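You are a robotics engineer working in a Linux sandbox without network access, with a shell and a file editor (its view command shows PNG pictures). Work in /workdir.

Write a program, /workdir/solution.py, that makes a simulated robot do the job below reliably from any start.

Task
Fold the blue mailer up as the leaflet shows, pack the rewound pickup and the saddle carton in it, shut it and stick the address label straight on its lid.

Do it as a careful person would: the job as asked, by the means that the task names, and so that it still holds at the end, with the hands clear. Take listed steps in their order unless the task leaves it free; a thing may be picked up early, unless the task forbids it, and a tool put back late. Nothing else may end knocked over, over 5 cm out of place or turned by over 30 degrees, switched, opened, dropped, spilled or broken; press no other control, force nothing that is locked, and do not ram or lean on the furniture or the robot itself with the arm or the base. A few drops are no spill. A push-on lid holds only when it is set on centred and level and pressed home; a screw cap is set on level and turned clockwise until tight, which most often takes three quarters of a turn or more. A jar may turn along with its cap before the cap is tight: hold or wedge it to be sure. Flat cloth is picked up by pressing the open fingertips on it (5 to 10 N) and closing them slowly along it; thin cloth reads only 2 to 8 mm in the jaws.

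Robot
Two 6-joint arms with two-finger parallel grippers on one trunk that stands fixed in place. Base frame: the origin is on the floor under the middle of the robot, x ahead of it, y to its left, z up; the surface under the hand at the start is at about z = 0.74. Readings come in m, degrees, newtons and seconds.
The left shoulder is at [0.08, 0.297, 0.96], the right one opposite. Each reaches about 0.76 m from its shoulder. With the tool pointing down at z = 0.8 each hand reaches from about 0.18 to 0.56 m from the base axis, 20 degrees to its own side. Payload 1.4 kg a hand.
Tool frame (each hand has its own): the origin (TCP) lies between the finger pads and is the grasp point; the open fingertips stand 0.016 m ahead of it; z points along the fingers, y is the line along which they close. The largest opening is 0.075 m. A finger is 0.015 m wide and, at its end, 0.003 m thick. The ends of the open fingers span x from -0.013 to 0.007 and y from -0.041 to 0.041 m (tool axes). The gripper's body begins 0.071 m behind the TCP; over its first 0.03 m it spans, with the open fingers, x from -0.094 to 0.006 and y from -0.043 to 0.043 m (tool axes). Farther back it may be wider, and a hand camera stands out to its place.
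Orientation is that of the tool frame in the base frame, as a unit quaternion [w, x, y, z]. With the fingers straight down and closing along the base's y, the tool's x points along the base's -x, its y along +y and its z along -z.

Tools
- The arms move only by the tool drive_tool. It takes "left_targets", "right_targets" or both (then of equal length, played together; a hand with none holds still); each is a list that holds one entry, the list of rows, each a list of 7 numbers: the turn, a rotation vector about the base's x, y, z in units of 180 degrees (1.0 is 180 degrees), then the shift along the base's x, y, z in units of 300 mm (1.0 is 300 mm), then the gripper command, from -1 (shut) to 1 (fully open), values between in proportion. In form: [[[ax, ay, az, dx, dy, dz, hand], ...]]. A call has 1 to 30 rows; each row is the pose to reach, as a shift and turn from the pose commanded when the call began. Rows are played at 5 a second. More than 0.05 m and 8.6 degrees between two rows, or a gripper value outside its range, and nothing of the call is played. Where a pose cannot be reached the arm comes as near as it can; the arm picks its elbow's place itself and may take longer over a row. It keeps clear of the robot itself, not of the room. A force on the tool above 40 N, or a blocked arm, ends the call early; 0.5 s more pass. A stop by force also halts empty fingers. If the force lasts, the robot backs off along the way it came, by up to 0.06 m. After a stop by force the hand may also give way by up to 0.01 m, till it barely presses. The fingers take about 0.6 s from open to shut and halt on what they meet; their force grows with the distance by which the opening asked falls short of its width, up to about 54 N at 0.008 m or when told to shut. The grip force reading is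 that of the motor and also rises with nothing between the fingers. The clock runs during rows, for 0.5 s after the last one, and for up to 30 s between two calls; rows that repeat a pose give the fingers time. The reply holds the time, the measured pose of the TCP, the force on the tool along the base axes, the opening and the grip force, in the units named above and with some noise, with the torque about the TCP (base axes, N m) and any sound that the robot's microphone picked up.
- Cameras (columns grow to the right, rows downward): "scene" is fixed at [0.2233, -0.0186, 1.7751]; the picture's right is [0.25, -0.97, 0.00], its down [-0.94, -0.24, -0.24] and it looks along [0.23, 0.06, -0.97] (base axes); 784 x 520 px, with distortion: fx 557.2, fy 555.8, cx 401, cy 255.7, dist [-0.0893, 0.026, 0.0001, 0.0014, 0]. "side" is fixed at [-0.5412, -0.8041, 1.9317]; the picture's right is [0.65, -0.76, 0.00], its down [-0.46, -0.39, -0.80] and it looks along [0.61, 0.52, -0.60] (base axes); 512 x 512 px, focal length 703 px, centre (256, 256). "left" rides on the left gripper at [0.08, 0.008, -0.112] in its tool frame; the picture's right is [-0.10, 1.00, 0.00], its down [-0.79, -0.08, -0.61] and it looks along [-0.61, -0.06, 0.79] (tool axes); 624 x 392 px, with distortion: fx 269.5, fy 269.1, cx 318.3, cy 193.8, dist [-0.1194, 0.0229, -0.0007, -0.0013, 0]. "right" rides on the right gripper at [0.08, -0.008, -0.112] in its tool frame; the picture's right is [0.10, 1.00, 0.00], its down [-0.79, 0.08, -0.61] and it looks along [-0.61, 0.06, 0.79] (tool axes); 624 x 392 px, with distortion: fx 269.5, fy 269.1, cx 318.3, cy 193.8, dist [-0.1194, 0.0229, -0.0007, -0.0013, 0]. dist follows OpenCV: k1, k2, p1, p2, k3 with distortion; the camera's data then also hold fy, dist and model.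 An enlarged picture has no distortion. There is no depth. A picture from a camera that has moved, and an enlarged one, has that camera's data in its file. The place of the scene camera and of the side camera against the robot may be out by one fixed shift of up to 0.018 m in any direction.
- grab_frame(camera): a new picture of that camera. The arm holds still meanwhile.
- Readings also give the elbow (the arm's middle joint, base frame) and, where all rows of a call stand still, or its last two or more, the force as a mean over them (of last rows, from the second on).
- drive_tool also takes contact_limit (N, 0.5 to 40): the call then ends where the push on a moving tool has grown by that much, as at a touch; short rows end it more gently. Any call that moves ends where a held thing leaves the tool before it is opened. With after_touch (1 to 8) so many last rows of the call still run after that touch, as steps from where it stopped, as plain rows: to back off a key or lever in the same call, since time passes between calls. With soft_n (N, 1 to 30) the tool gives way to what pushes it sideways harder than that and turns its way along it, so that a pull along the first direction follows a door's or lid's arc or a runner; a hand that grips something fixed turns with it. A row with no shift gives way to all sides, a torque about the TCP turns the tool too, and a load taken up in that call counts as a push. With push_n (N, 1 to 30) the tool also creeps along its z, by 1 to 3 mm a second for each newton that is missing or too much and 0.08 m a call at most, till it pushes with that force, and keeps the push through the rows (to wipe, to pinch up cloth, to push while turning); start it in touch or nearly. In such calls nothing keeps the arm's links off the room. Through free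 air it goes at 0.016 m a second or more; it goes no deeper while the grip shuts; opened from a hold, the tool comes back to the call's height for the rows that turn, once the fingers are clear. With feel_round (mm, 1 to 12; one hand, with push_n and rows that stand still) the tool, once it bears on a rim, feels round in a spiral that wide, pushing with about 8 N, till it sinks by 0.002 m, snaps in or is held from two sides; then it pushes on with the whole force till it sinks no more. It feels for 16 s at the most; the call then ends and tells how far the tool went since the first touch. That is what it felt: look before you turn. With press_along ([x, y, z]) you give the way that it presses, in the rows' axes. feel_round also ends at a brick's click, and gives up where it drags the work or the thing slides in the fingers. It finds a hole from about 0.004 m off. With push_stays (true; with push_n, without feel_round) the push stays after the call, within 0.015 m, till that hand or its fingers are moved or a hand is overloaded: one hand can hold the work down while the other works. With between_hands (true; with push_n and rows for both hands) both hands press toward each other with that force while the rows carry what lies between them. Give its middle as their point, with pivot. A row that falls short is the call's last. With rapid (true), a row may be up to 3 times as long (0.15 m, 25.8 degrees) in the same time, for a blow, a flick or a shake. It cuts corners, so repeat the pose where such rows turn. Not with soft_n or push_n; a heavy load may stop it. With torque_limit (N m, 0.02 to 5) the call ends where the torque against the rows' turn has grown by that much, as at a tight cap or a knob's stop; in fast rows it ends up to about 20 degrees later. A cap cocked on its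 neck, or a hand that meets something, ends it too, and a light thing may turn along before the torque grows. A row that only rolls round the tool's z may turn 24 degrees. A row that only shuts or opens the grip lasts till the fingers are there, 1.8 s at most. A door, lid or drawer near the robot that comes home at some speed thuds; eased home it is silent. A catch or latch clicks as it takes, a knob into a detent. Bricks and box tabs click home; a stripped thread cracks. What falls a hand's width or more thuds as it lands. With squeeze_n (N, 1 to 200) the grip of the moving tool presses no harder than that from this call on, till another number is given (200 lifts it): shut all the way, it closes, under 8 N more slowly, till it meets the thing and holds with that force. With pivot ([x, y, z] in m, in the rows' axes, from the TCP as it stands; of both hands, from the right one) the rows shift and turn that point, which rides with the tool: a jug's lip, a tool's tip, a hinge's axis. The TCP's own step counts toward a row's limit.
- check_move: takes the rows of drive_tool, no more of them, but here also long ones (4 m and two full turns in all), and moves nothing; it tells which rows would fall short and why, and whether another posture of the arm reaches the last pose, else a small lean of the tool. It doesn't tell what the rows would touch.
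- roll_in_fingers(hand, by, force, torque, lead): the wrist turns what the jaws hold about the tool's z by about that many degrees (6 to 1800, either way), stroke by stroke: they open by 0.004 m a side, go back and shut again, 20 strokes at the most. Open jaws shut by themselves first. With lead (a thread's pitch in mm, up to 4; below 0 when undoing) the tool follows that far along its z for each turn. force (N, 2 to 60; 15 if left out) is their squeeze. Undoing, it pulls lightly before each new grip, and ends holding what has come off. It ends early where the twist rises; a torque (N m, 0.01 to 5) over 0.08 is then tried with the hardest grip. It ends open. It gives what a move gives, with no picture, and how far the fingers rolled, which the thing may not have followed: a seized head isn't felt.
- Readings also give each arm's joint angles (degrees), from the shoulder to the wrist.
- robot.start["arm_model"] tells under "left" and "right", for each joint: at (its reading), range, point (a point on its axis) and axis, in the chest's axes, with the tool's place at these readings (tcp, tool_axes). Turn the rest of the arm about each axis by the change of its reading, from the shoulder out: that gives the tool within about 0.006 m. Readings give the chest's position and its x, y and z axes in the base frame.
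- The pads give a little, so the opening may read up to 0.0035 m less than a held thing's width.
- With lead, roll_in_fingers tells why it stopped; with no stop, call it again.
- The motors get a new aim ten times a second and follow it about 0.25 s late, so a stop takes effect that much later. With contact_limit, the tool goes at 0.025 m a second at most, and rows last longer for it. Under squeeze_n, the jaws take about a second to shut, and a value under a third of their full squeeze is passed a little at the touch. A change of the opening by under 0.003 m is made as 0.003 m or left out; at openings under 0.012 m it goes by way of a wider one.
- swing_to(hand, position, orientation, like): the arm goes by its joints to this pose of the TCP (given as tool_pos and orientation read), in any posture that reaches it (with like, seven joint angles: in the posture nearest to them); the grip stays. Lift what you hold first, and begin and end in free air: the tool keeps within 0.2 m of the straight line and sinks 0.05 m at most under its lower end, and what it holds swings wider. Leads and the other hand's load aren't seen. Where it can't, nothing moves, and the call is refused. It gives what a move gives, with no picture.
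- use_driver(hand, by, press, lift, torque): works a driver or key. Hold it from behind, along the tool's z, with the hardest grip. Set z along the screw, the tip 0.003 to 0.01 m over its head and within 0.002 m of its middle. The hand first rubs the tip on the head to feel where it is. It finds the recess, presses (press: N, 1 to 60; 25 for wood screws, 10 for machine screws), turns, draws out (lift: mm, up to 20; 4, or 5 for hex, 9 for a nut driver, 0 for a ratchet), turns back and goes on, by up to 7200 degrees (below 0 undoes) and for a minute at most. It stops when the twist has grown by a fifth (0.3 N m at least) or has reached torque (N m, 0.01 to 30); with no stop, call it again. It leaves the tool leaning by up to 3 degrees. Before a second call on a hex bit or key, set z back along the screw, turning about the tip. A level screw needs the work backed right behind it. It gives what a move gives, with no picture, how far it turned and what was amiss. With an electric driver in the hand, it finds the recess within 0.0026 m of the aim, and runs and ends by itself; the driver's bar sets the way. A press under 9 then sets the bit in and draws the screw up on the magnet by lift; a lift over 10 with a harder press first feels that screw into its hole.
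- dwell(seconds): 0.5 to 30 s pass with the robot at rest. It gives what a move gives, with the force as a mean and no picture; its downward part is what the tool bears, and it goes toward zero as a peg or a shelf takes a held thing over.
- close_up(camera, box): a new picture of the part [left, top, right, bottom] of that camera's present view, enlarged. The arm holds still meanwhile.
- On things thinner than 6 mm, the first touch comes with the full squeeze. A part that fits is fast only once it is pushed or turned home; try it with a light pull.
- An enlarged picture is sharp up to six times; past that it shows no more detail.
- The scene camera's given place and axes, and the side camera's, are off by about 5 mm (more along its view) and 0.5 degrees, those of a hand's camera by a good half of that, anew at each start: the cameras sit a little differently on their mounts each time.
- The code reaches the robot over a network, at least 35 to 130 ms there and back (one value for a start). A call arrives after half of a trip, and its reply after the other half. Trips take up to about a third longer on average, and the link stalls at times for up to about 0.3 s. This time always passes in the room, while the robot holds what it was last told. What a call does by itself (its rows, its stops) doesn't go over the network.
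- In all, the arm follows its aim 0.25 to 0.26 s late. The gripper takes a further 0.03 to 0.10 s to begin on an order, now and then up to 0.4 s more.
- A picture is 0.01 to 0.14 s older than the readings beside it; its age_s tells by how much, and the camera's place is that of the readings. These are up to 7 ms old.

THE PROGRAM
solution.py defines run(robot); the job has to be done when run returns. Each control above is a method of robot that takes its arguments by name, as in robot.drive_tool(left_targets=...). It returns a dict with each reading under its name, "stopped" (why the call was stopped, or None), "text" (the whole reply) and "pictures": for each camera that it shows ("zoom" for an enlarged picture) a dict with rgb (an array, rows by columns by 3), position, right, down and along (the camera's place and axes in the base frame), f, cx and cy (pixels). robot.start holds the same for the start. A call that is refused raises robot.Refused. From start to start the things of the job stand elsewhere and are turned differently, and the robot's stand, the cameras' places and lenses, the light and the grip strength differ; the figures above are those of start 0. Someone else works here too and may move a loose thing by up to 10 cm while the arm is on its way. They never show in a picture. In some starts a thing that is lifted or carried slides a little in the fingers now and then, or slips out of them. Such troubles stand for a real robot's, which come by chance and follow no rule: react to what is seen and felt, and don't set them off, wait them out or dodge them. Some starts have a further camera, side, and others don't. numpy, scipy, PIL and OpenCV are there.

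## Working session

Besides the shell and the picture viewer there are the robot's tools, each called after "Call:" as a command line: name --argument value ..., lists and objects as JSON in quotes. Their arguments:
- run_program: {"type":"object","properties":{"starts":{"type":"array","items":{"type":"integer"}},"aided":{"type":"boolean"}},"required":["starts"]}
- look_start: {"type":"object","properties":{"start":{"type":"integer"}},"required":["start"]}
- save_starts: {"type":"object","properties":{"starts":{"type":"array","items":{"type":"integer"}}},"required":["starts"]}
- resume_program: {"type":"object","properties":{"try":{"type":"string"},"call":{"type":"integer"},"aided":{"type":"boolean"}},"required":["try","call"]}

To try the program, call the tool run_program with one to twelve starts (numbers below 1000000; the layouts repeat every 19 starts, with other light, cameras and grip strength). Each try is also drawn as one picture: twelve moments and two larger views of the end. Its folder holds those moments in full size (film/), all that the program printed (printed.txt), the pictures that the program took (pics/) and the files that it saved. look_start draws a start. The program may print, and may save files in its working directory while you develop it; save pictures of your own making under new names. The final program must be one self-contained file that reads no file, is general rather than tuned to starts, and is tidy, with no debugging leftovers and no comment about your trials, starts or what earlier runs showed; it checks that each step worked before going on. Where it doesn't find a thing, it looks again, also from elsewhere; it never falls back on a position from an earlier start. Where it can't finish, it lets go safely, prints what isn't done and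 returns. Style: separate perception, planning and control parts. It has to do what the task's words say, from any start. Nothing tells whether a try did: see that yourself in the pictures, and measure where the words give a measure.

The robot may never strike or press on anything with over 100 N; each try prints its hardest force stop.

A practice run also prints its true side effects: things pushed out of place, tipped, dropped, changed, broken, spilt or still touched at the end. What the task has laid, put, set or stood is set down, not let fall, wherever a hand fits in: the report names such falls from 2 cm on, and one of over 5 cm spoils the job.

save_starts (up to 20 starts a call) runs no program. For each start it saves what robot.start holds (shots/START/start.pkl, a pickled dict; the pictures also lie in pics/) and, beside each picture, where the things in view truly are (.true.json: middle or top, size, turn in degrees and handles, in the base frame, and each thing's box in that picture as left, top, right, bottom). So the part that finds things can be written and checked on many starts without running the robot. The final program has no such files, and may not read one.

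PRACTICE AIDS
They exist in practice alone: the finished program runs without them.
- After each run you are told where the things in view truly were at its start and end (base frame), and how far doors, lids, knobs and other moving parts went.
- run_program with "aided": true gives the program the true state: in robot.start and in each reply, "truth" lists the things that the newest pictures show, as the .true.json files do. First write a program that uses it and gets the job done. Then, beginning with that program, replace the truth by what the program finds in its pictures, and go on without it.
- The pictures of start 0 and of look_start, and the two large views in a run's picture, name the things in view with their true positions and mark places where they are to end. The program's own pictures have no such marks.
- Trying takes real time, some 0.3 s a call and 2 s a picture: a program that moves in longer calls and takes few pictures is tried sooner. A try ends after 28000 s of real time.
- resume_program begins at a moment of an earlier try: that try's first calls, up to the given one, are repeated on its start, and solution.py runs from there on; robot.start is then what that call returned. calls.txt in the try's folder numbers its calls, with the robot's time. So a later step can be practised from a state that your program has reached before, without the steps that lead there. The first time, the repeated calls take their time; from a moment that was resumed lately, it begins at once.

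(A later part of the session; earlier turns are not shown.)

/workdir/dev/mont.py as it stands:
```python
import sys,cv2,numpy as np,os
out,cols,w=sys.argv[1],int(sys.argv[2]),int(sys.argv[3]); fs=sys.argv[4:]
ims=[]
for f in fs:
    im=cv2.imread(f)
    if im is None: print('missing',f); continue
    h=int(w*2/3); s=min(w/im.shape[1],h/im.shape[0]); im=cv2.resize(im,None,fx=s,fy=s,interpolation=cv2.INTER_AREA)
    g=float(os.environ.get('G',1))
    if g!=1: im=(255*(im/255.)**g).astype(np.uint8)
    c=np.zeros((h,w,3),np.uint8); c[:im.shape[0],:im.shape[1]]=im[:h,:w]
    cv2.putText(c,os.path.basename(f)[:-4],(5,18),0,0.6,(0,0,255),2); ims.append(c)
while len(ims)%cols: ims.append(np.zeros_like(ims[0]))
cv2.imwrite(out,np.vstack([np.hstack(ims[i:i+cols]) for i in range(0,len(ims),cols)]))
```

View /workdir/runs/084_start1/film.png

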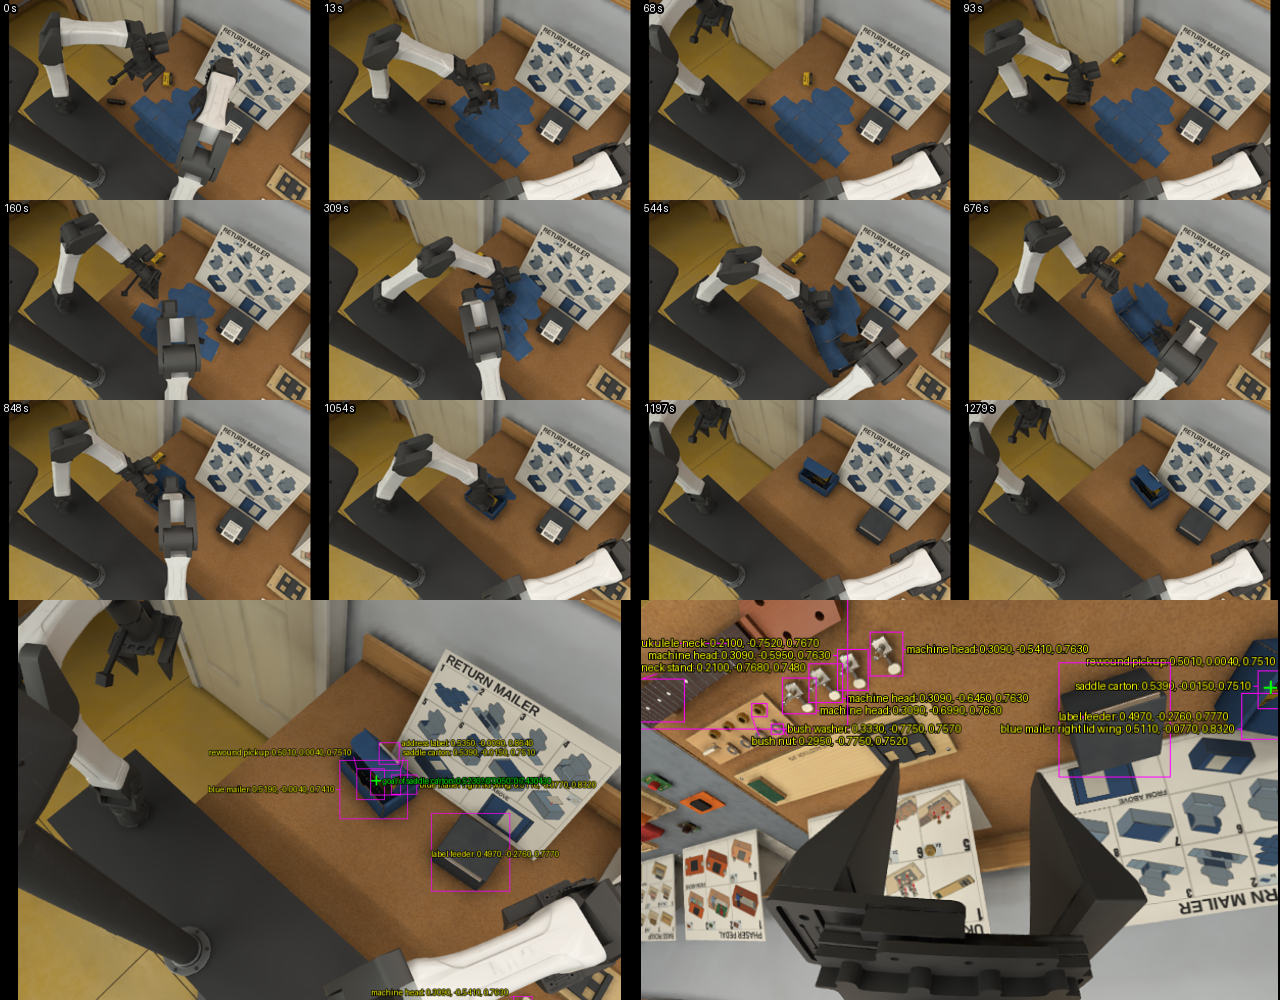

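```bash
cd /workdir/runs/084_start1/pics && G=0.7 python3 /workdir/dev/mont.py /tmp/v.png 3 520 390_right.png 394_right.png 436_left.png 454_left.png 456_left.png 460_zoom.png 462_left.png 471_zoom.png 484_zoom.png; cd /workdir; sed -n 1,141p src/30_arm.py
```

```text
# ======================================================================================
# Model of the arms
# ======================================================================================

FINGER_TIP = 16.0
FULL_OPENING = 75.0
SHOULDER_OUT, UPPER_ARM, FOREARM, WRIST, HAND_LENGTH, HAND_OFFSET = 20.0, 264.0, 252.24, 74.0, 166.3, 44.0
FOREARM_BEND = np.radians(13.76)
REAL_JOINTS = [0, 1, 3, 4, 5, 6]
JOINT_STIFFNESS = np.array([78e3, 78e3, 78e3, 11e3, 11e3, 11e3])
DOWN = np.diag([-1.0, 1.0, -1.0])
TIP_IN_TOOL = pose((0, 0, FINGER_TIP))
PLATFORM = Block(pose((0, 0, 820)), (306, 900, 66))
MOST_ELBOW = np.radians(156)


def spin(axis, angles):
    """Rotation matrices about the x, y or z axis (0, 1 or 2) for an array of angles in radians."""
    i, j = (axis + 1) % 3, (axis + 2) % 3
    matrix = np.zeros(np.shape(angles) + (3, 3))
    matrix[..., axis, axis] = 1
    matrix[..., i, i] = matrix[..., j, j] = np.cos(angles)
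    matrix[..., j, i], matrix[..., i, j] = np.sin(angles), -np.sin(angles)
    return matrix


def finger_balls():
    """Spheres (x, y, z, radius) that fill both shut fingers, in the frame between the fingertips."""
    balls = []
    for back, thick, heel in ((1.5, 3, -5.5), (6, 3.6, -9), (12, 4.2, -14), (19, 5, -20), (27, 6.5, -27),
                              (36, 11, -33), (47, 15, -42), (60, 20, -56), (74, 22, -82)):
        for x in np.linspace(heel, 7 - thick / 2, max(2, int((7 - heel) / max(thick, 7)) + 1)):
            balls += [(x, s * (0.045 * back + thick / 2), -back, thick / 2) for s in (-1, 1)]
    return balls


FINGER_BALLS = finger_balls()
NO_LOAD = np.tile((-44.0, 0, -135), (4, 1))
HAND_BALLS = np.array(FINGER_BALLS
                      + [(x, y, -104, 15) for x in np.linspace(-81, -7, 4) for y in np.linspace(-30, 30, 4)]
                      + [(-44, 0, -z, 32) for z in (135, 160, 181)] + [(-84, 0, -130, 14)]
                      + [(x, 0, -139, 8) for x in (0, 20, 40, 60)] + [(87, 0, -138, 22)] + [(*at, 13) for at in NO_LOAD])
SPREAD = np.sign(HAND_BALLS[:, 1]) * (np.arange(len(HAND_BALLS)) < len(FINGER_BALLS)) / 2
LINKS = ((40, 5), (38, 7), (34, 3), (39, 2), (30, 2))
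BALL_RADII = np.concatenate([HAND_BALLS[:, 3]] + [np.full(count, radius) for radius, count in LINKS]).astype(np.float32)
BALL_BACK = np.r_[-HAND_BALLS[:, 2], np.full(len(BALL_RADII) - len(HAND_BALLS), 200)].astype(np.float32)


class Arm:
    """Kinematics of one arm. Poses are those of the point between the fingertips."""

    def __init__(self, name, model, chest):
        self.name = name
        self.mirror = -SIDE[name]
        points = 1000 * (np.array(model["point"]) + chest)
        self.root = np.array([points[0, 0], points[0, 1], points[1, 2]])
        self.limits = np.radians(np.array(model["range"])[REAL_JOINTS])
        self.limits[2, 1] = min(self.limits[2, 1], MOST_ELBOW)
        self.zero_error = np.zeros(6)
        self.load = NO_LOAD

    def skeleton(self, q):
        """Shoulder, elbow, wrist and hand joints, the wrist's axes and the fingertips' pose."""
        heading = spin(2, -self.mirror * q[..., 0])
        upper = q[..., 1]
        fore = upper + q[..., 2] - FOREARM_BEND
        pitch = upper + q[..., 2] + q[..., 3]
        shoulder = self.root + SHOULDER_OUT * heading[..., 0]
        elbow = shoulder + UPPER_ARM * (heading @ spin(1, upper))[..., 2]
        wrist = elbow + FOREARM * (heading @ spin(1, fore))[..., 2]
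        wrist_axes = heading @ spin(1, pitch - np.pi)
        hand = wrist - WRIST * wrist_axes[..., 2]
        axes = wrist_axes @ spin(0, self.mirror * (q[..., 4] - np.pi / 2)) @ spin(2, self.mirror * q[..., 5]) @ DOWN
        tip = pose(hand + axes @ (HAND_OFFSET, 0, HAND_LENGTH + FINGER_TIP), axes)
        return shoulder, elbow, wrist, hand, wrist_axes, tip

    def forward(self, q):
        return self.skeleton(q)[-1]

    def solve(self, tip):
        """Joint angles for poses of the fingertips, and how many degrees they stay within the limits."""
        axes = tip[..., :3, :3]
        hand = tip[..., :3, 3] - axes @ (HAND_OFFSET, 0, HAND_LENGTH + FINGER_TIP) - self.root
        heading = np.arctan2(hand[..., 1], hand[..., 0])
        local = spin(2, -heading) @ axes @ DOWN
        tilt = np.arctan2(local[..., 0, 2], local[..., 2, 2])
        yaw = np.arcsin(np.clip(-local[..., 1, 2], -1, 1))
        roll = np.arctan2(local[..., 1, 0], local[..., 1, 1])
        out = np.hypot(hand[..., 0], hand[..., 1]) - SHOULDER_OUT + WRIST * np.sin(tilt)
        up = hand[..., 2] + WRIST * np.cos(tilt)
        stretch = (out ** 2 + up ** 2 - UPPER_ARM ** 2 - FOREARM ** 2) / (2 * UPPER_ARM * FOREARM)
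        bend = np.arccos(np.clip(stretch, -1, 1))
        upper = np.arctan2(out, up) - np.arctan2(FOREARM * np.sin(bend), UPPER_ARM + FOREARM * np.cos(bend))
        elbow = bend + FOREARM_BEND
        q = np.stack([-self.mirror * heading, upper, elbow, tilt + np.pi - upper - elbow,
                      self.mirror * yaw + np.pi / 2, self.mirror * roll], -1)
        slack = np.degrees(np.minimum(q - self.limits[:, 0], self.limits[:, 1] - q).min(-1))
        slack = np.minimum(slack, np.degrees(np.minimum(bend, np.pi / 2 - np.abs(yaw))) - 12)
        return q, np.where(stretch < 1, slack, -90)

    def sag(self, q):
        """How far each joint gives under the arm's weight beyond what its motor reads."""
        shoulder, elbow, wrist, hand, axes, tip = self.skeleton(q)
        gripper = tip[..., :3, 3] + tip[..., :3, :3] @ (-42, 0, -116)
        loads = [((shoulder + elbow) / 2, 1.4), ((elbow + wrist) / 2, 1.0), ((wrist + hand) / 2, 0.45),
                 (hand, 0.4), (gripper, 0.7)]

        def moment(joint, axis, carried):
            return sum((np.cross(at - joint, -0.00981 * mass * Z) * axis).sum(-1) for at, mass in carried)

        give = np.zeros(q.shape)
        give[..., 1] = 0.07 * moment(shoulder, axes[..., 1], loads)
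        give[..., 3] = 0.6 * moment(wrist, axes[..., 1], loads[2:])
        give[..., 4] = 0.35 * moment(hand, self.mirror * axes[..., 0], loads[4:])
        return np.radians(give)

    def true_joints(self, motor):
        return motor + self.zero_error + self.sag(motor)

    def lead(self, q, force):
        """How far the motors must aim beyond these angles for the fingertips to press with a force."""
        moves = self.forward(q[..., None, :] + 1e-4 * np.eye(6))[..., :3, 3] - self.forward(q)[..., None, :3, 3]
        return moves @ force / 1e-4 / JOINT_STIFFNESS

    def aim(self, q, force):
        """The motors' angles that bring the joints to q while the fingertips press with a force."""
        return q - self.zero_error - self.sag(q) + (self.lead(q, force) if force.any() else 0)

    def balls(self, q, opening):
        """Centres of the spheres (BALL_RADII) that fill the fingers, the hand, its load and the arm."""
        shoulder, elbow, wrist, hand, axes, tip = self.skeleton(q)
        local = np.r_[HAND_BALLS[:-len(NO_LOAD), :3], self.load] + np.multiply.outer(opening, SPREAD)[..., None] * Y
        centres = [tip[..., None, :3, 3] + local @ np.swapaxes(tip[..., :3, :3], -1, -2)]
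        ahead = axes[..., 0]
        hump = elbow + 58 * np.cross(unit(wrist - elbow), axes[..., 1])
        ends = ((shoulder, elbow), (hump, wrist), (wrist, hand), (hand + 40 * ahead, hand + 68 * ahead),
                (wrist + 30 * ahead, wrist + 60 * ahead))
        for (a, b), (_, count) in zip(ends, LINKS):
            share = np.linspace(0, 1, count)[:, None]
            centres.append(a[..., None, :] * (1 - share) + b[..., None, :] * share)
        return np.concatenate(centres, -2).astype(np.float32)
```

View /tmp/v.png

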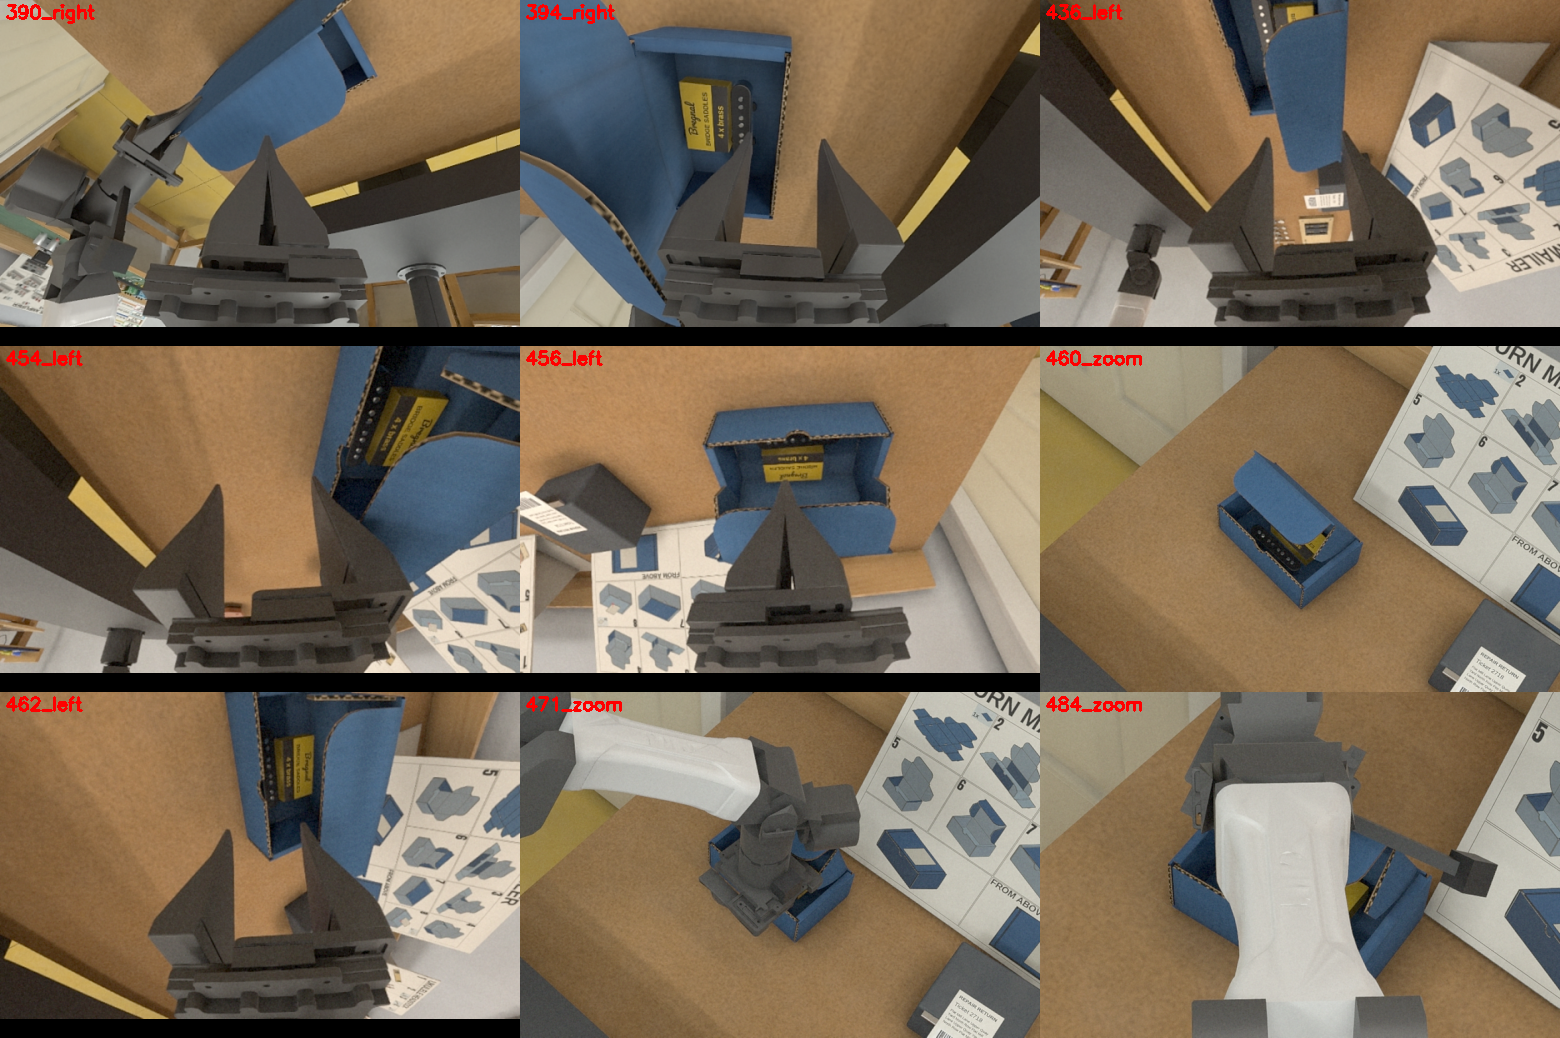

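```bash
cd /workdir && sed -n '/===== roll_sides/,/===== pack/p' runs/084_start12/log.txt | grep -v '^CK' | cut -c1-190 | head -130
```

```text
===== roll_sides
cost 1.5
WAY left pry_stroke['leftinner',(-204.3,-22),64,0,-1] (326,22,-100) 7@-180c-90
[172] seen r d[5,1,0]y0 front=79 back=72 lfe=96 lbe=79 rfe=88 rbe=86
[173] pin 12@-45c0  r[46,-5,1] e[1,-5,-3] F[0,-2,21] o0.0 M[-2,0]y-0t0 rfe=86/82 back=72/77
[175] seen l d[0,-1,-1]y-0 front=78 back=71 lfe=94 lbe=78 rfe=88 rbe=86
[176] 4/4 l[-180,-23,3] e[-3,-1,0] F[-9,0,1] o43.6 M[-1,1]y0t0 
[177] 5/5 l[-154,-23,48] e[-5,-1,-6] F[-5,0,1] o43.2 M[-1,1]y0t0 lt=16/22 li=44/40
[178] 1/1 l[-158,-24,65] e[-2,-2,-3] F[1,-1,-2] o42.8 M[-1,1]y0t0 lt=2/8 li=18/18
[179] seen l d[-1,0,0]y0 front=79 back=71 lfe=94 lbe=74!79 lt=5?8 li=17?9 rfe=88 rbe=86
WAY left stand_stroke['left',-1] (326,18,-100) 57@-168c-82 59@-168c-81 61@-168c-81
[181] seen l d[3,2,0]y0 front=79 back=71 lfe=93 lbe=75 lt=6 li=17?6 rfe=88 rbe=86
[182] 2/2 l[-194,-1,8] e[-2,-1,-1] F[0,-1,0] o0.0 M[-1,-1]y-0t0 lt=2/7
[183] 6/6 l[-71,-1,72] e[-4,-1,2] F[-5,-1,2] o0.0 M[-1,-1]y-0t0 lfe=135/93 lo=97/90 lt=12/52 li=24/15 lbe=114/90
[185] 2/2 l[-137,0,66] e[0,0,1] F[1,-1,0] o0.0 M[-1,-1]y-0t0 lo=54/50 lt=4/10 front=72/79 lbe=79/75 back=66/71
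[186] seen l d[0,-1,0]y-0 front=79!72 back=65 lfe=93 lbe=75?12!79 lo=52 lt=5?8 li=17?9 rfe=88 rbe=86
cost inf
l ['left', -1] 14 0.7
WAY right strokes[] (326,15,-100)->(340,-20,-90) 25@-26c4 25@-21c10 25@-16c15
[190] seen r d[-2,0,1]y-0 front=74 back=66 lfe=92 lbe=75?8 lo=52 lt=6?8 li=18?8 rfe=88 rbe=86
[191] 4/4 r[30,-60,43] e[0,-1,1] F[2,0,0] o2.5 M[-1,-1]y-1t0 front=79/79
[192] 3/3 r[69,-34,42] e[-5,-1,1] F[-2,0,3] o2.5 M[-6,-1]y-1t0 
[193] 4/4 r[45,-71,79] e[-1,0,0] F[-4,2,0] o43.9 M[-6,-1]y-1t0 front=79/74
[194] seen r d[-8,0,0]y-1 front=79 back=67 lfe=91 lbe=75?6 lo=50 lt=4?8 li=17?8 rfe=86 rbe=85
WAY right brace_stroke['right',42,0] (340,-12,-91) 42@0c180
[196] seen r d[-2,0,0]y-0 front=80 back=67 lfe=92 lbe=74?6 lo=51 lt=4?8 li=17?8 rfe=86 rbe=85
[197] 2/2 r[67,5,59] e[2,-2,0] F[0,0,3] o52.8 M[1,0]y-0t1 lbe=79/74
[198] 3/3 r[70,-1,46] e[5,-1,-4] F[0,0,13] o20.4 M[1,0]y-0t0 front=86/91 back=84/91
l ['left', -1] 14 5=lw:-8b74 11=turn
Trying again to latch the left wall: no way to reach the card.
[203] seen s d[1,-1,0]y1 front=84 back=80 lfe=96 lbe=76 lo=51 lt=7 li=20 rfe=86 rbe=85
cost inf
l ['left', -1] 14 11=turn
WAY right strokes[] (338,-12,-90)->(400,0,-90) 23@-14c2 23@-14c3
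[205] seen r d[0,1,0]y-0 front=84 back=79 lfe=95 lbe=76 lo=52 lt=7 li=20 rfe=87 rbe=85
[206] 4/4 r[31,-56,43] e[1,0,1] F[0,1,-1] o2.5 M[0,0]y-0t0 
[207] 3/3 r[19,2,43] e[0,-3,0] F[2,-3,0] o2.5 M[-3,-5]y0t0 
[208] 4/4 r[45,-60,80] e[-1,0,-2] F[-1,1,0] o43.9 M[-3,-5]y0t0 
[209] seen r d[-1,-3,0]y-0 front=84 back=78 lfe=94 lbe=76 lo=49 lt=6 li=20 rfe=87 rbe=86
WAY right brace_stroke['right',42,0] (397,1,-90) 42@0c-180
[211] seen r d[-5,-2,0]y-0 front=85 back=78 lfe=94 lbe=76 lo=50 lt=6 li=20 rfe=86 rbe=86
[212] 2/2 r[68,0,53] e[3,-3,-3] F[0,-1,4] o38.0 M[2,1]y0t0 
[213] 3/3 r[70,-1,46] e[4,-1,-5] F[0,0,11] o19.8 M[2,2]y0t0 back=84/91
WAY left roll_stroke['left',-1] (395,5,-91) 62@-157c-73 55@-142c-67 43@-108c-77 40@-90c-90
[215] seen l d[9,3,-1]y0 OFF[-7,-1]y-0 front=88 back=83 lfe=94 lbe=76!82 lo=49 lt=5 li=19 rfe=87 rbe=87
[216] 2/2 l[-134,2,62] e[-1,2,0] F[-1,1,0] o0.0 M[-7,-1]y-0t0 lbe=82/76
  !![218] stopped in row 3 (left hand): the held thing left the tool; the commanded pose is now the measured one ['stopped in row 3 (left hand): the held thing left the tool; the commanded p
  !![219] stopped in row 1 (left hand): the held thing left the tool; the commanded pose is now the measured one ['stopped in row 1 (left hand): the held thing left the tool; the commanded p
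[220] 10/10 l[-80,4,34] e[-1,4,6] F[1,3,0] o9.4 M[-2,2]y-1t0 lfe=90/94 lo=90/90 lt=70/90 li=110/90 lbe=90/90
  !![227] None ['heard: click']
[229] 2/2 l[-81,-2,85] e[-1,-2,-4] F[0,0,-3] o22.0 M[-1,2]y-1t0 
[230] seen l d[1,1,2]y-0 front=88 back=87 rfe=87 rbe=86
cost inf
r ['right', 1] 10 0=feeder:-30b74 1=feeder:-29b74 2=feeder:-13b104 3=feeder:-11b104
WAY right strokes[] (399,-5,-90)->(420,100,-50) 22@-6c1 22@2c9 22@18c25 22@34c41
[234] seen r d[-1,1,-2]y-1 front=88 back=88 rfe=85 rbe=85
[235] 4/4 r[30,-53,43] e[0,1,0] F[0,1,0] o2.5 M[1,0]y-1t1 
[236] 7/7 r[-43,-2,43] e[3,1,0] F[6,-7,1] o2.5 M[6,-1]y-1t1 
[237] 4/4 r[45,-56,75] e[0,-2,-7] F[0,0,-1] o44.5 M[6,-1]y-1t0 
[238] seen r d[7,0,0]y-2 front=89 back=88 rfe=85 rbe=85
WAY right strokes[] (425,94,-52)->(420,100,-110) 22@-3c0 22@-14c-11 22@-38c-35 22@-61c-58
[240] seen r d[0,0,-1]y-0 front=89 back=88 rfe=85 rbe=85
[241] 4/4 r[30,-52,44] e[0,0,2] F[0,-2,0] o2.3 M[-1,0]y-1t0 
[242] 6/6 r[-32,-54,45] e[4,-1,2] F[1,-4,1] o2.3 M[0,6]y-1t0 
[243] 4/4 r[44,-53,79] e[-2,0,-3] F[-2,1,0] o43.9 M[0,6]y-1t0 
[244] seen r d[0,6,0]y-1 front=88 back=88 rfe=85 rbe=85
WAY right pry_stroke['rightinner',(204.3,-22),64,-20,1] (425,98,-111) 21@-71c-93
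[247] seen l d[1,0,0]y1 front=90 back=90 rfe=85 rbe=85
[248] pin 24@-91c179  l[-47,5,-2] e[-2,-13,-6] F[0,-3,24] o0.0 M[0,0]y-0t0 
[250] seen r d[-1,-3,-1]y-0 front=88 back=89 rfe=84 rbe=85
[251] 4/4 r[180,-24,5] e[3,-2,0] F[9,-1,3] o42.9 M[0,1]y-0t0 
[252] 5/5 r[166,-24,45] e[17,-2,-10] F[6,1,3] o42.8 M[0,1]y-1t0 rt=22/22 ri=18/40
[253] 1/1 r[156,-21,65] e[0,1,-3] F[-1,1,-2] o42.3 M[0,1]y-1t0 rt=5/8 ri=3/18
[254] seen r d[0,3,1]y-0 front=89 back=89 rfe=83 rbe=85 rt=0?8!5 ri=9?8!3
[258] seen l d[0,-1,-2]y0 front=89 back=87 rfe=85 rbe=87 rt=0?8!5 ri=9?8!3
[259] pin 36@-70c-40  l[-27,4,-1] e[-2,-14,-8] F[0,-4,24] o0.0 M[0,0]y-0t0 rt=5/7 ri=3/15
WAY right stand_stroke['right',1] (424,99,-110) 56@-0c-90 60@-0c-90 62@-23c-107 60@-0c-90
[261] seen r d[-1,1,1]y-1 front=87 back=87 rfe=84 rbe=87 rt=1!5 ri=10!3
[262] 2/2 r[205,-1,3] e[13,-1,-6] F[8,1,4] o0.0 M[-1,-1]y0t0 rt=0/7 ri=-0/15
[263] 6/6 r[67,-2,71] e[1,-2,0] F[3,-1,2] o0.0 M[-1,-1]y0t0 ro=0/90 rbe=84/90
[265] 2/2 r[138,0,65] e[1,0,0] F[0,-1,1] o0.0 M[-1,-1]y0t0 ro=0/50 rt=5/10 ri=3/20
[266] seen r d[0,0,0]y-0 front=88 back=87 rfe=47!86 rbe=86 rt=1?8!5 ri=9?8!3
cost inf
r ['right', 1] 14 0=table:-39b12 1=table:-28b12
Trying again to latch the right wall: no place for the mailer where the card can be reached.
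[273] seen s d[0,-2,1]y1 front=88 back=88 rfe=47 rbe=81 ri=7?6
cost 4.2
[275] seen l d[1,1,-2]y0 front=89 back=87 rfe=47!85 rbe=87 ri=7?6
[276] pin 36@-70c-40  l[-28,2,-2] e[-3,-16,-9] F[-1,-3,24] o0.0 M[-1,0]y-0t0 rfe=85/47
WAY right stand_stroke['right',1] (425,99,-110) 56@-0c-90 60@-0c-90 62@-23c-107 60@-0c-90
[278] seen r d[-2,-1,1]y-0 front=90 back=87 rfe=53 rbe=86 ri=9!3
[279] 2/2 r[206,-1,3] e[13,-1,-6] F[9,1,4] o0.0 M[1,0]y0t0 rt=0/7 ri=-0/15
[280] 6/6 r[67,-1,72] e[0,-1,1] F[2,-1,1] o0.0 M[0,1]y0t0 rfe=85/90 ro=0/90 rbe=84/90
[282] 2/2 r[137,1,65] e[0,1,0] F[1,-1,1] o0.0 M[0,1]y0t0 rfe=85/53 ro=0/50 rt=5/10 ri=3/20
[283] seen r d[1,3,0]y-0 front=92 back=87 rfe=40!85 rbe=86 rt=0?8!5 ri=9?8!3
cost inf
r ['right', 1] 14 0=table:-40b12 1=table:-28b12
Trying again to latch the right wall: no place for the mailer where the card can be reached.
[290] seen s d[0,-2,1]y0 front=89 back=88 rfe=40 rbe=81 ri=7?6
cost 4.2
[292] seen l d[1,1,-2]y0 front=89 back=87 rfe=40!85 rbe=87 ri=7?6
[293] pin 36@-70c-40  l[-27,4,-1] e[-2,-14,-8] F[0,-3,24] o0.0 M[0,0]y-0t0 rfe=85/40
WAY right stand_stroke['right',1] (426,99,-111) 56@0c-90 60@0c-90 62@-23c-107 60@0c-90
[295] seen r d[-2,-2,1]y-0 front=87 back=87 rfe=40 rbe=86 ri=9!3
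[296] 2/2 r[207,0,3] e[14,0,-6] F[10,0,5] o0.0 M[0,0]y0t0 rt=0/7 ri=-0/15
  !![297] stopped in row 4 (left hand): the force on the tool passed its limit at 40 N (the readings are from after the stop); the commanded pose is now the measured one ['stopped in row 4 (
[297] 6/6 r[202,0,7] e[135,0,-64] F[0,0,3] o0.0 M[0,1]y0t0 ro=0/90 rt=2/52 ri=1/15
[299] 2/2 r[138,-2,63] e[1,-2,-2] F[1,-1,1] o0.0 M[0,1]y0t0 rfe=85/48 ro=0/50 rt=5/10 ri=3/20
[300] seen r d[0,3,0]y-0 front=88 back=87 rfe=50?7!85 rbe=85 rt=0?8!5 ri=9?8!3
cost inf
r ['right', 1] 14 0=table:-40b12 1=table:-28b12
Trying again to latch the right wall: no place for the mailer where the card can be reached.
[307] seen s d[0,-3,1]y1 front=89 back=88 rfe=51?7 rbe=82 ri=7?6
cost 4.2
[309] seen l d[0,1,-2]y0 front=89 back=88 rfe=51?7!85 rbe=86 ri=7?6
[310] pin 36@-70c-40  l[-29,-5,-2] e[-4,-23,-9] F[-1,-7,33] o0.0 M[0,1]y-0t0 rfe=85/51
WAY right stand_stroke['right',1] (426,100,-111) 56@-0c-90 58@0c-90 61@-12c-99 61@-12c-99
[312] seen r d[-2,-1,1]y-0 front=89 back=88 rfe=57!85 rbe=86 ri=9!3
[313] 2/2 r[198,-3,6] e[5,-3,-4] F[1,1,1] o0.0 M[1,1]y0t0 rfe=85/57 rt=8/7 ri=5/15
[314] 6/6 r[76,-2,67] e[9,-2,-3] F[8,-2,4] o0.0 M[1,1]y0t0 rfe=90/90 ro=90/90 rt=53/52 ri=10/15 rbe=90/90
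[316] 2/2 r[139,-1,63] e[2,-1,-1] F[-2,-1,-2] o0.0 M[1,1]y0t0 rfe=86/57 ro=50/50 rt=28/10 ri=6/20
[317] seen r d[0,3,0]y-0 front=88 back=88 rfe=71?6!86 rbe=86?12 ro=52 rt=8?9!28 ri=18?9!6
cost inf
r ['right', 1] 14 1.2
WAY left strokes[] (429,101,-111)->(440,80,-80) 22@-174c179 22@-164c-170 22@-154c-160 22@-143c-150
[322] seen l d[1,-3,-4]y2 front=88 back=88 rfe=69?6!86 rbe=85?11 ro=49 rt=8?7 ri=54?7
[323] 4/4 l[-33,-62,40] e[-3,-9,-3] F[-1,-2,1] o2.6 M[0,-9]y-1t4 rfe=86/69
[324] 4/4 l[11,-58,40] e[-3,-16,-7] F[0,-1,0] o2.6 M[-8,-11]y-0t2 rfe=86/69
[325] 4/4 l[-54,-65,74] e[-8,-11,-7] F[0,0,0] o44.5 M[-8,-12]y-1t0 rfe=86/69
[326] seen l d[-8,-12,-2]y-0 front=89 back=89 rfe=70!86 rbe=85?11 ro=46 rt=12 ri=58
```

```bash
cd /workdir && sed -n '/===== raise_walls/,$p' runs/084_start9/log.txt | grep -v '^CK' | cut -c1-190 | head -36; echo;  sed -n '/===== raise_walls/,$p' runs/084_start0/log.txt | grep -v '^CK' | cut -c1-190 | sed -n 14,56p
```

```text
===== raise_walls
cost inf
l ['back', 'left', 100, (109, 88), 45, 31, -1] 25 5=j3:-90 6=j3:-90 7=j3:-90 8=j3:-90 9=j3:-90 10=j3:-90
WAY left pry_stroke['leftbackear',(-127.5,76),42,0,-1] (309,11,-108) 7@180c-90
[66] seen r d[0,-2,0]y0 
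[67] pin 12@-0c-112  r[19,10,-1] e[9,0,-5] F[0,0,22] o0.0 M[0,1]y-0t0 
[69] seen l d[1,1,-1]y-0 
[70] 4/4 l[-101,74,2] e[-1,-2,-1] F[-7,-2,2] o45.2 M[0,0]y0t0 
[71] 5/5 l[-96,74,24] e[-5,-2,-7] F[-8,1,1] o45.2 M[0,0]y0t0 lbe=28/42
[72] 1/1 l[-99,76,39] e[2,0,-2] F[1,1,-1] o44.6 M[0,0]y0t0 lbe=10/12
[73] seen l d[-1,1,0]y0 lbe=9
WAY left strokes[] (309,12,-108)->(340,60,-100) 12@-180c-90 25@180c-90 38@-180c-90 45@-172c-82
[75] seen l d[1,0,0]y-0 lbe=9
[76] 10/10 l[-100,78,21] e[-2,-2,2] F[-1,-4,1] o2.1 M[0,0]y0t0 lbe=46/45
[79] 2/2 l[-160,79,20] e[4,-1,1] F[1,0,0] o2.1 M[7,0]y-0t0 
[80] 3/3 l[-127,78,47] e[2,-2,-4] F[1,0,0] o18.1 M[8,0]y-0t0 lbe=23/20
[81] seen l d[7,-2,-1]y-0 lbe=24
WAY right pry_stroke['rightbackear',(127.5,76),42,0,1] (337,53,-100) 7@-0c-90
[83] seen l d[2,1,0]y-0 lbe=22
[84] pin 12@-135c-67  l[-15,7,1] e[-5,-3,-3] F[0,0,21] o0.0 M[-1,0]y0t0 
[86] seen r d[-1,-1,-1]y0 lbe=22
[87] 4/4 r[103,74,2] e[2,-2,-2] F[8,1,2] o43.7 M[0,0]y-0t0 
[88] 5/5 r[97,75,24] e[7,-1,-7] F[7,0,0] o43.7 M[0,0]y-0t0 rbe=28/42
[89] 1/1 r[99,75,40] e[-3,-1,-2] F[-5,6,-1] o43.1 M[0,0]y-0t0 rbe=11/12
[90] seen r d[1,2,0]y-0 lbe=22 rbe=10
Trying again to fold the back: no way to hold the mailer.
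[97] seen s d[0,-1,1]y-0 lbe=23 rbe=11
cost 6.2
[99] seen l d[0,0,0]y-0 lbe=23 rbe=11
[100] pin 24@-120c157  l[-16,2,-1] e[-6,-8,-5] F[0,-4,23] o0.0 M[0,0]y0t0 
r ['back', 'right', 100, (109, 88), 45, 31, 1] 25 9=feeder:-7b200
Trying again to fold the back: no way to reach the card.
[105] seen s d[0,0,0]y0 lbe=23 rbe=11
cost 6.0
[107] seen l d[0,0,0]y-0 lbe=23 rbe=11
[108] pin 24@-120c157  l[-16,2,-1] e[-6,-8,-5] F[0,-2,24] o0.0 M[0,-1]y0t0 

[60] 10/10 l[-99,79,20] e[-2,-1,1] F[-2,-2,2] o2.0 M[0,0]y-0t0 lbe=46/45
[63] 2/2 l[-45,145,21] e[-1,0,1] F[-1,-2,1] o2.0 M[2,2]y-0t1 
[64] 3/3 l[-129,80,48] e[1,0,-3] F[1,0,-1] o17.9 M[3,2]y-0t0 lbe=24/20
[65] seen l d[0,2,0]y0 lbe=25
[67] seen r d[1,-2,0]y-0 lbe=25
  !![68] stopped in row 30 (right hand): the arm was blocked (hand on something outside); the commanded pose is now the measured one ['stopped in row 30 (right hand): the arm was blocked (ha
[68] pin 24@-90c-180  r[11,8,3] e[1,-2,-1] F[-1,0,0] o0.0 M[-1,1]y-0t0 
WAY left raise_stroke['back','left',100,(109,88),45,31,-1] (441,79,-60) 15@142c-92 52@150c-114 59@178c-176 62@165c-134
[70] seen l d[1,2,0]y-0 lbe=26
[72] 10/10 l[-98,88,26] e[3,0,4] F[0,1,1] o2.0 M[5,2]y-4t1 lbe=44/45
[73] 8/8 l[-114,55,33] e[-5,7,-4] F[-1,3,-2] o2.0 M[0,1]y-2t4 lbe=-1/26 back=99/100
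[75] 7/7 l[-147,78,52] e[0,-2,-2] F[1,0,-1] o25.9 M[6,0]y0t0 lbe=8/8 back=51/55
[76] seen l d[12,4,1]y-0 back=51 lbe=10
cost 0.1
WAY left tip_stroke[-45] (452,71,-60) 0@-180c135
[81] seen l d[-4,0,0]y-1 back=52 lbe=8
[82] 2/2 l[-46,99,69] e[-1,-3,1] F[-2,-2,0] o0.0 M[1,-1]y0t0 
[83] 3/3 l[-44,134,12] e[1,-1,2] F[4,4,0] o0.0 M[0,2]y0t50 
[84] 1/1 l[-47,133,21] e[-2,-2,-7] F[0,1,-1] o0.0 M[0,2]y0t50 
[85] seen l d[-1,2,0]y0 base=51 back=50 lbe=8
WAY left strokes[] (451,77,-60)->(420,80,-90) 30@-90c-180 10@-90c-180 10@80c170 14@-120c150
[87] seen l d[1,-1,1]y-0 base=51 back=49 lbe=7
[88] 4/4 l[-30,-41,113] e[2,1,4] F[2,0,3] o2.6 M[1,-1]y0t48 front=11/0
[89] 7/7 l[-63,-45,42] e[5,3,2] F[3,1,4] o2.6 M[-1,10]y2t0 front=98/100
[90] 3/3 l[-34,-86,56] e[-2,-2,-4] F[-2,0,-2] o50.1 M[-2,14]y-0t0 front=50/49
[91] seen l d[1,12,0]y-1 front=50 back=49 lbe=8
cost 2.3
[93] seen l d[1,0,-1]y0 front=48 back=49 lbe=8
[94] pin 24@150c-155  l[-3,9,3] e[-3,-1,-3] F[1,0,21] o0.0 M[-1,0]y-0t0 
WAY right front_stroke[22] (432,79,-90) 24@-90c66
[96] seen r d[-1,0,2]y-0 front=50 back=49 lbe=8
[97] 2/2 r[29,-98,15] e[7,-7,-13] F[1,0,-2] o0.0 M[0,0]y0t0 
[98] 7/7 r[30,-32,20] e[8,-18,-8] F[6,-10,10] o0.0 M[0,0]y0t0 rfe=-7/1 front=139/147 lfe=-7/0
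[100] 4/4 r[28,-84,31] e[6,-6,-12] F[-1,1,-1] o0.0 M[0,0]y0t0 front=83/79
[101] seen r d[-2,-2,-1]y0 front=90!83 back=51 lbe=8
cost 2.5
[104] seen r d[1,-2,-2]y-0 front=84 back=47 lbe=7
[105] pin 24@0c-111  r[143,-7,-3] e[8,-7,-8] F[2,-2,24] o0.0 M[0,1]y-0t0 front=83/90
l ['back', 'left', 143, (111, 85), 12, 55, 1] 18 0=j3:-2
Trying again to fold the back: no way to reach the card.
  !![106] None ['left hand out of reach, approached as far as the arm can: row 10 (row 10: joint 4 at its end (1 is at the shoulder); short by 0.004 m and 0.0 degrees)']
[113] seen s d[0,4,1]y-0 front=84 back=52 lbe=8
cost 2.5
```

```bash
cd /workdir && for s in 3 1 7 12; do awk '/^WAY .*pry_stroke/{w=$3; n=0} w&&/ 5\/5 /{print w, $0} w&&/ 1\/1 /{print "    ", $0; w=""}' runs/084_start$s/log.txt | cut -c1-170 | sed 's/pry_stroke//; s/M\[[^ ]* //' | paste - - | awk '{ $2=""; print }' | cut -c1-230; done; grep -h -A0 'pin ' runs/084_start*/log.txt | awk '{print $3,$5,$6}' | tr '\n' ';'; grep -h '!!' runs/084_start*/log.txt | cut -c1-110 | grep -v click | sed 's/!!\[[0-9]*\]//; s/row [0-9]*/row N/g' | sort | uniq -c; diff <(grep -A22 'def shut_stroke' /tmp/src_0050/55_strokes.py) <(grep -A22 'def shut_stroke' src/55_strokes.py)
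```

```text
['leftbackear',(-127.5,76),42,0,-1]  5/5 l[-98,78,23] e[-7,2,-9] F[-7,1,0] o45.4 lbe=26/42 [64] 1/1 l[-102,77,37] e[0,1,-4] F[3,1,-1] o44.6 lbe=11/12
['leftinner',(-204.3,-22),64,0,-1]  5/5 l[-159,-25,44] e[-10,-3,-10] F[-5,2,2] o43.2 lt=15/22 li=35/40 [165] 1/1 l[-159,-25,62] e[-3,-3,-6] F[0,-1,-2] o42.8 lt=2/8 li=13/18
['rightinner',(204.3,-22),64,-20,1]  5/5 r[168,-29,40] e[19,-7,-15] F[8,0,1] o43.6 rt=15/22 ri=23/40 [241] 1/1 r[167,-28,58] e[11,-6,-10] F[0,-1,-2] o43.2 ro=13/0 rt=12/8 ri=18/18
['leftbackear',(-127.5,76),42,0,-1]  5/5 l[-99,73,22] e[-9,-3,-10] F[-8,0,1] o43.2 lbe=24/42 [64] 1/1 l[-100,77,38] e[2,1,-3] F[2,2,-1] o42.6 lbe=9/12
['leftinner',(-204.3,-22),64,0,-1]  5/5 l[-161,-24,43] e[-11,-2,-11] F[-7,-2,3] o43.3 li=31/40 lt=17/22 [198] 1/1 l[-162,-24,60] e[-6,-2,-7] F[-1,0,-2] o42.9 li=24/18 lt=12/8 lo=13/0
['rightinner',(204.3,-22),64,-20,1]  5/5 r[161,-29,47] e[12,-7,-7] F[7,0,2] o43.3 rt=19/22 ri=30/40 [256] 1/1 r[159,-24,65] e[3,-2,-3] F[-1,-1,-2] o42.8 rt=4/8 ri=10/18
['leftbackear',(-127.5,76),42,0,-1]  5/5 l[-96,77,27] e[-5,1,-4] F[-6,0,1] o45.7 lbe=31/42 [54] 1/1 l[-102,77,40] e[0,1,-1] F[2,0,-1] o45.0 lbe=12/12
['leftinner',(-204.3,-22),64,0,-1]  5/5 l[-155,-22,47] e[-6,0,-7] F[-5,0,2] o43.6 lt=15/22 li=41/40 [158] 1/1 l[-159,-23,64] e[-3,-1,-4] F[0,-1,-1] o42.8 lt=2/8 li=17/18
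['rightinner',(204.3,-22),64,-20,1]  5/5 r[164,-27,43] e[14,-5,-11] F[5,1,1] o44.6 rt=23/22 ri=20/40 [225] 1/1 r[161,-26,63] e[5,-4,-5] F[-2,2,-1] o43.9 rt=6/8 ri=4/18
['leftbackear',(-127.5,76),42,20,-1]  5/5 l[-98,67,17] e[-8,-9,-15] F[-8,1,0] o45.8 lbe=15/42 [64] 1/1 l[-102,75,39] e[0,-1,-2] F[1,5,-1] o45.0 lbe=5/12
['leftinner',(-204.3,-22),64,0,-1]  5/5 l[-154,-23,48] e[-5,-1,-6] F[-5,0,1] o43.2 lt=16/22 li=44/40 [178] 1/1 l[-158,-24,65] e[-2,-2,-3] F[1,-1,-2] o42.8 lt=2/8 li=18/18
['rightinner',(204.3,-22),64,-20,1]  5/5 r[166,-24,45] e[17,-2,-10] F[6,1,3] o42.8 rt=22/22 ri=18/40 [253] 1/1 r[156,-21,65] e[0,1,-3] F[-1,1,-2] o42.3 rt=5/8 ri=3/18
12@-45c-157 e[5,-7,-7] F[0,-2,21];  ;24@-90c-180 e[1,-2,-1] F[-1,0,0];  ;24@150c-155 e[-3,-1,-3] F[1,0,21];  ;24@0c-111 e[8,-7,-8] F[2,-2,24];  ;24@-1c-111 e[11,-6,-8] F[1,0,24];  ;24@-1c-111 e[11,-6,-8] F[1,0,25];  ;12@-0c-90 e[5,-2,-3] F[2,-1,22];  ;24@-60c2 e[5,-9,-4] F[1,-2,21];  ;36@170c-152 e[-6,-2,-4] F[-1,-1,22];  ;24@0c-155 e[4,-3,-4] F[0,1,21];  ;24@-30c2 e[7,-6,-4] F[0,0,23];  ;24@-120c-160 e[-7,-9,-4] F[-1,-3,24];  ;24@-180c156 e[-4,-6,-3] F[-1,-4,22];  ;0@-180c23 e[2,-2,-2] F[1,-1,21];  ;12@-1c-24 e[4,-2,-3] F[-2,-1,19];  ;24@-119c179 e[-7,-6,-4] F[-2,-2,23];  ;12@-45c-135 e[9,-5,-4] F[1,0,21];  ;24@-60c2 e[4,-7,-5] F[0,-2,22];  ;24@180c-156 e[-4,-3,-3] F[-1,-2,21];  ;24@0c-155 e[7,-5,-5] F[1,-1,22];  ;12@-45c1 e[4,-4,-3] F[1,0,20];  ;12@-135c157 e[-6,-6,-2] F[-1,-1,22];  ;12@-135c179 e[-3,-4,-2] F[0,0,22];  ;12@-45c0 e[1,-5,-3] F[0,-2,21];  ;24@-91c179 e[-2,-13,-6] F[0,-3,24];  ;36@-70c-40 e[-2,-14,-8] F[0,-4,24];  ;36@-70c-40 e[-3,-16,-9] F[-1,-3,24];  ;36@-70c-40 e[-2,-14,-8] F[0,-3,24];  ;36@-70c-40 e[-4,-23,-9] F[-1,-7,33];  ;12@-90c-136 e[3,-4,-2] F[1,1,23];  ;24@-90c-0 e[2,-11,-6] F[0,-2,24];  ;12@90c0 e[-2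,2,-3] F[-1,2,21];  ;24@1c-155 e[4,-1,-3] F[0,-1,23];  ;24@-30c2 e[7,-6,-3] F[1,-1,22];  ;12@-135c158 e[-6,-7,-5] F[-1,-2,22];  ;12@-136c-159 e[-2,-5,-5] F[0,-1,22];  ;12@-90c-22 e[0,-5,-2] F[1,0,21];  ;12@-0c-0 e[2,-4,-1] F[-1,-2,22];  ;24@-120c178 e[-6,-5,-5] F[0,-1,22];  ;24@-120c178 e[-6,-6,-6] F[0,-1,22];  ;24@30c-88 e[3,1,-4] F[0,1,19];  ;24@-61c1 e[3,-8,-5] F[-1,-1,20];  ;24@180c-156 e[-4,-3,-4] F[0,-1,21];  ;24@-0c-156 e[7,-3,-5] F[1,-1,22];  ;24@-30c-22 e[8,-4,-5] F[0,0,21];  ;24@-91c-138 e[-1,-7,-4] F[-1,-2,22];  ;0@-180c-23 e[0,-1,-4] F[-1,1,20];  ;12@-90c-68 e[2,-3,-5] F[1,0,20];  ;24@-90c-180 e[-3,-10,-6] F[-2,-1,21];  ;36@-110c-164 e[-4,-19,-11] F[0,1,24];  ;12@-0c-112 e[9,0,-5] F[0,0,22];  ;12@-135c-67 e[-5,-3,-3] F[0,0,21];  ;24@-120c157 e[-6,-8,-5] F[0,-4,23];  ;24@-120c157 e[-6,-8,-5] F[0,-2,24];  ;24@-120c157 e[-7,-8,-5] F[-2,-2,22];  ;24@-120c157 e[-6,-8,-5] F[0,-2,23];      2    None ['left hand out of reach, approached as far as the arm can: row N (row N: joint 4 at its end 
      1    None ['right hand out of reach, approached as far as the arm can: row N (row N: the arm would meet
      1    None ['right hand out of reach, approached as far as the arm can: row N (row N: the arm would meet t
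      1    stopped in row N (left hand): the force on the tool passed its limit at 40 N (the readings are from 
      3    stopped in row N (left hand): the held thing left the tool; the commanded pose is now the measured o
      1    stopped in row N (right hand): the arm was blocked (hand on something outside); the commanded pose i
      2    stopped in row N (right hand): the held thing left the tool; the commanded pose is now the measured 
0a1,23
> def shut_stroke(mailer, leaning, slant, sign):
>     """Wedge lid and tuck between the fingers, lower them until the tuck is behind the front wall, and press the lid home."""
>     def stop(lid, lean, depth, opening, press=0.0, down=0.0, gap=0.0):
>         frame = mailer.folded({"lid": lid}).panel_frames()["lid"]
>         behind, across = apply(frame, (0, LID_END - depth, -gap)), mailer.direction(0, -cos(leaning * lean), -sin(leaning * lean))
>         _, along, inside = apply(inverse(frame), behind + opening * across) - (0, LID_END, CARD)
>         tuck = np.clip(np.degrees(np.arctan2(inside, along)), min(mailer.angles["tuck"], 90), 180) if inside > 0 else 90
>         back = turn(across, slant) @ np.cross(across, mailer.direction(1, 0))
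>         axes = np.c_[np.cross(back, sign * across), sign * across, -back]
>         return Stop(pose(behind + across * opening / 2 + 6 * abs(sin(slant)) * back, axes), mailer.folded({"lid": lid, "tuck": tuck}),
>                     opening, press * frame[:3, 2] - down * Z, ("lid", "tuck", "front"), speed=32, toward=frame[:3, 2])
> 
>     now = mailer.angles["lid"]
>     take = [stop(now, now / 2, *row) for row in ((-36, 47, 0, 0, 6), (-10, 47, 0, 1, 5), (12, 45, 0, 2, 3), (28, 41, 0, 3))]
>     lower = [stop(*row) for row in ((14, 6, 31, 40, 2, 3.5), (28, 14, 33, 39, 3, 2.5), (42, 22, 34, 38, 3, 1), (56, 29, 35, 37, 3), (68, 34, 35, 36, 3), (76, 36, 35, 36, 3))
>              if row[0] > now + 5]
>     home = [stop(*row) for row in ((76, 22, 34, 42, 3), (78, 8, 31, 52, 3), (84, 0, 28, 60, 3), (96, 0, 26, 60, 8))]
>     return take, lower + home, [stop(90, 0, 26, 60), stop(90, 0, 26, 60, gap=25)]
> 
> 
> def spots_near(x, y, xs, ys):
>     """Places to hold the card down, each with a cost for its distance from the best."""
>     return [(a, b, np.hypot(a - x, b - y) / 30) for a in xs for b in ys]
```

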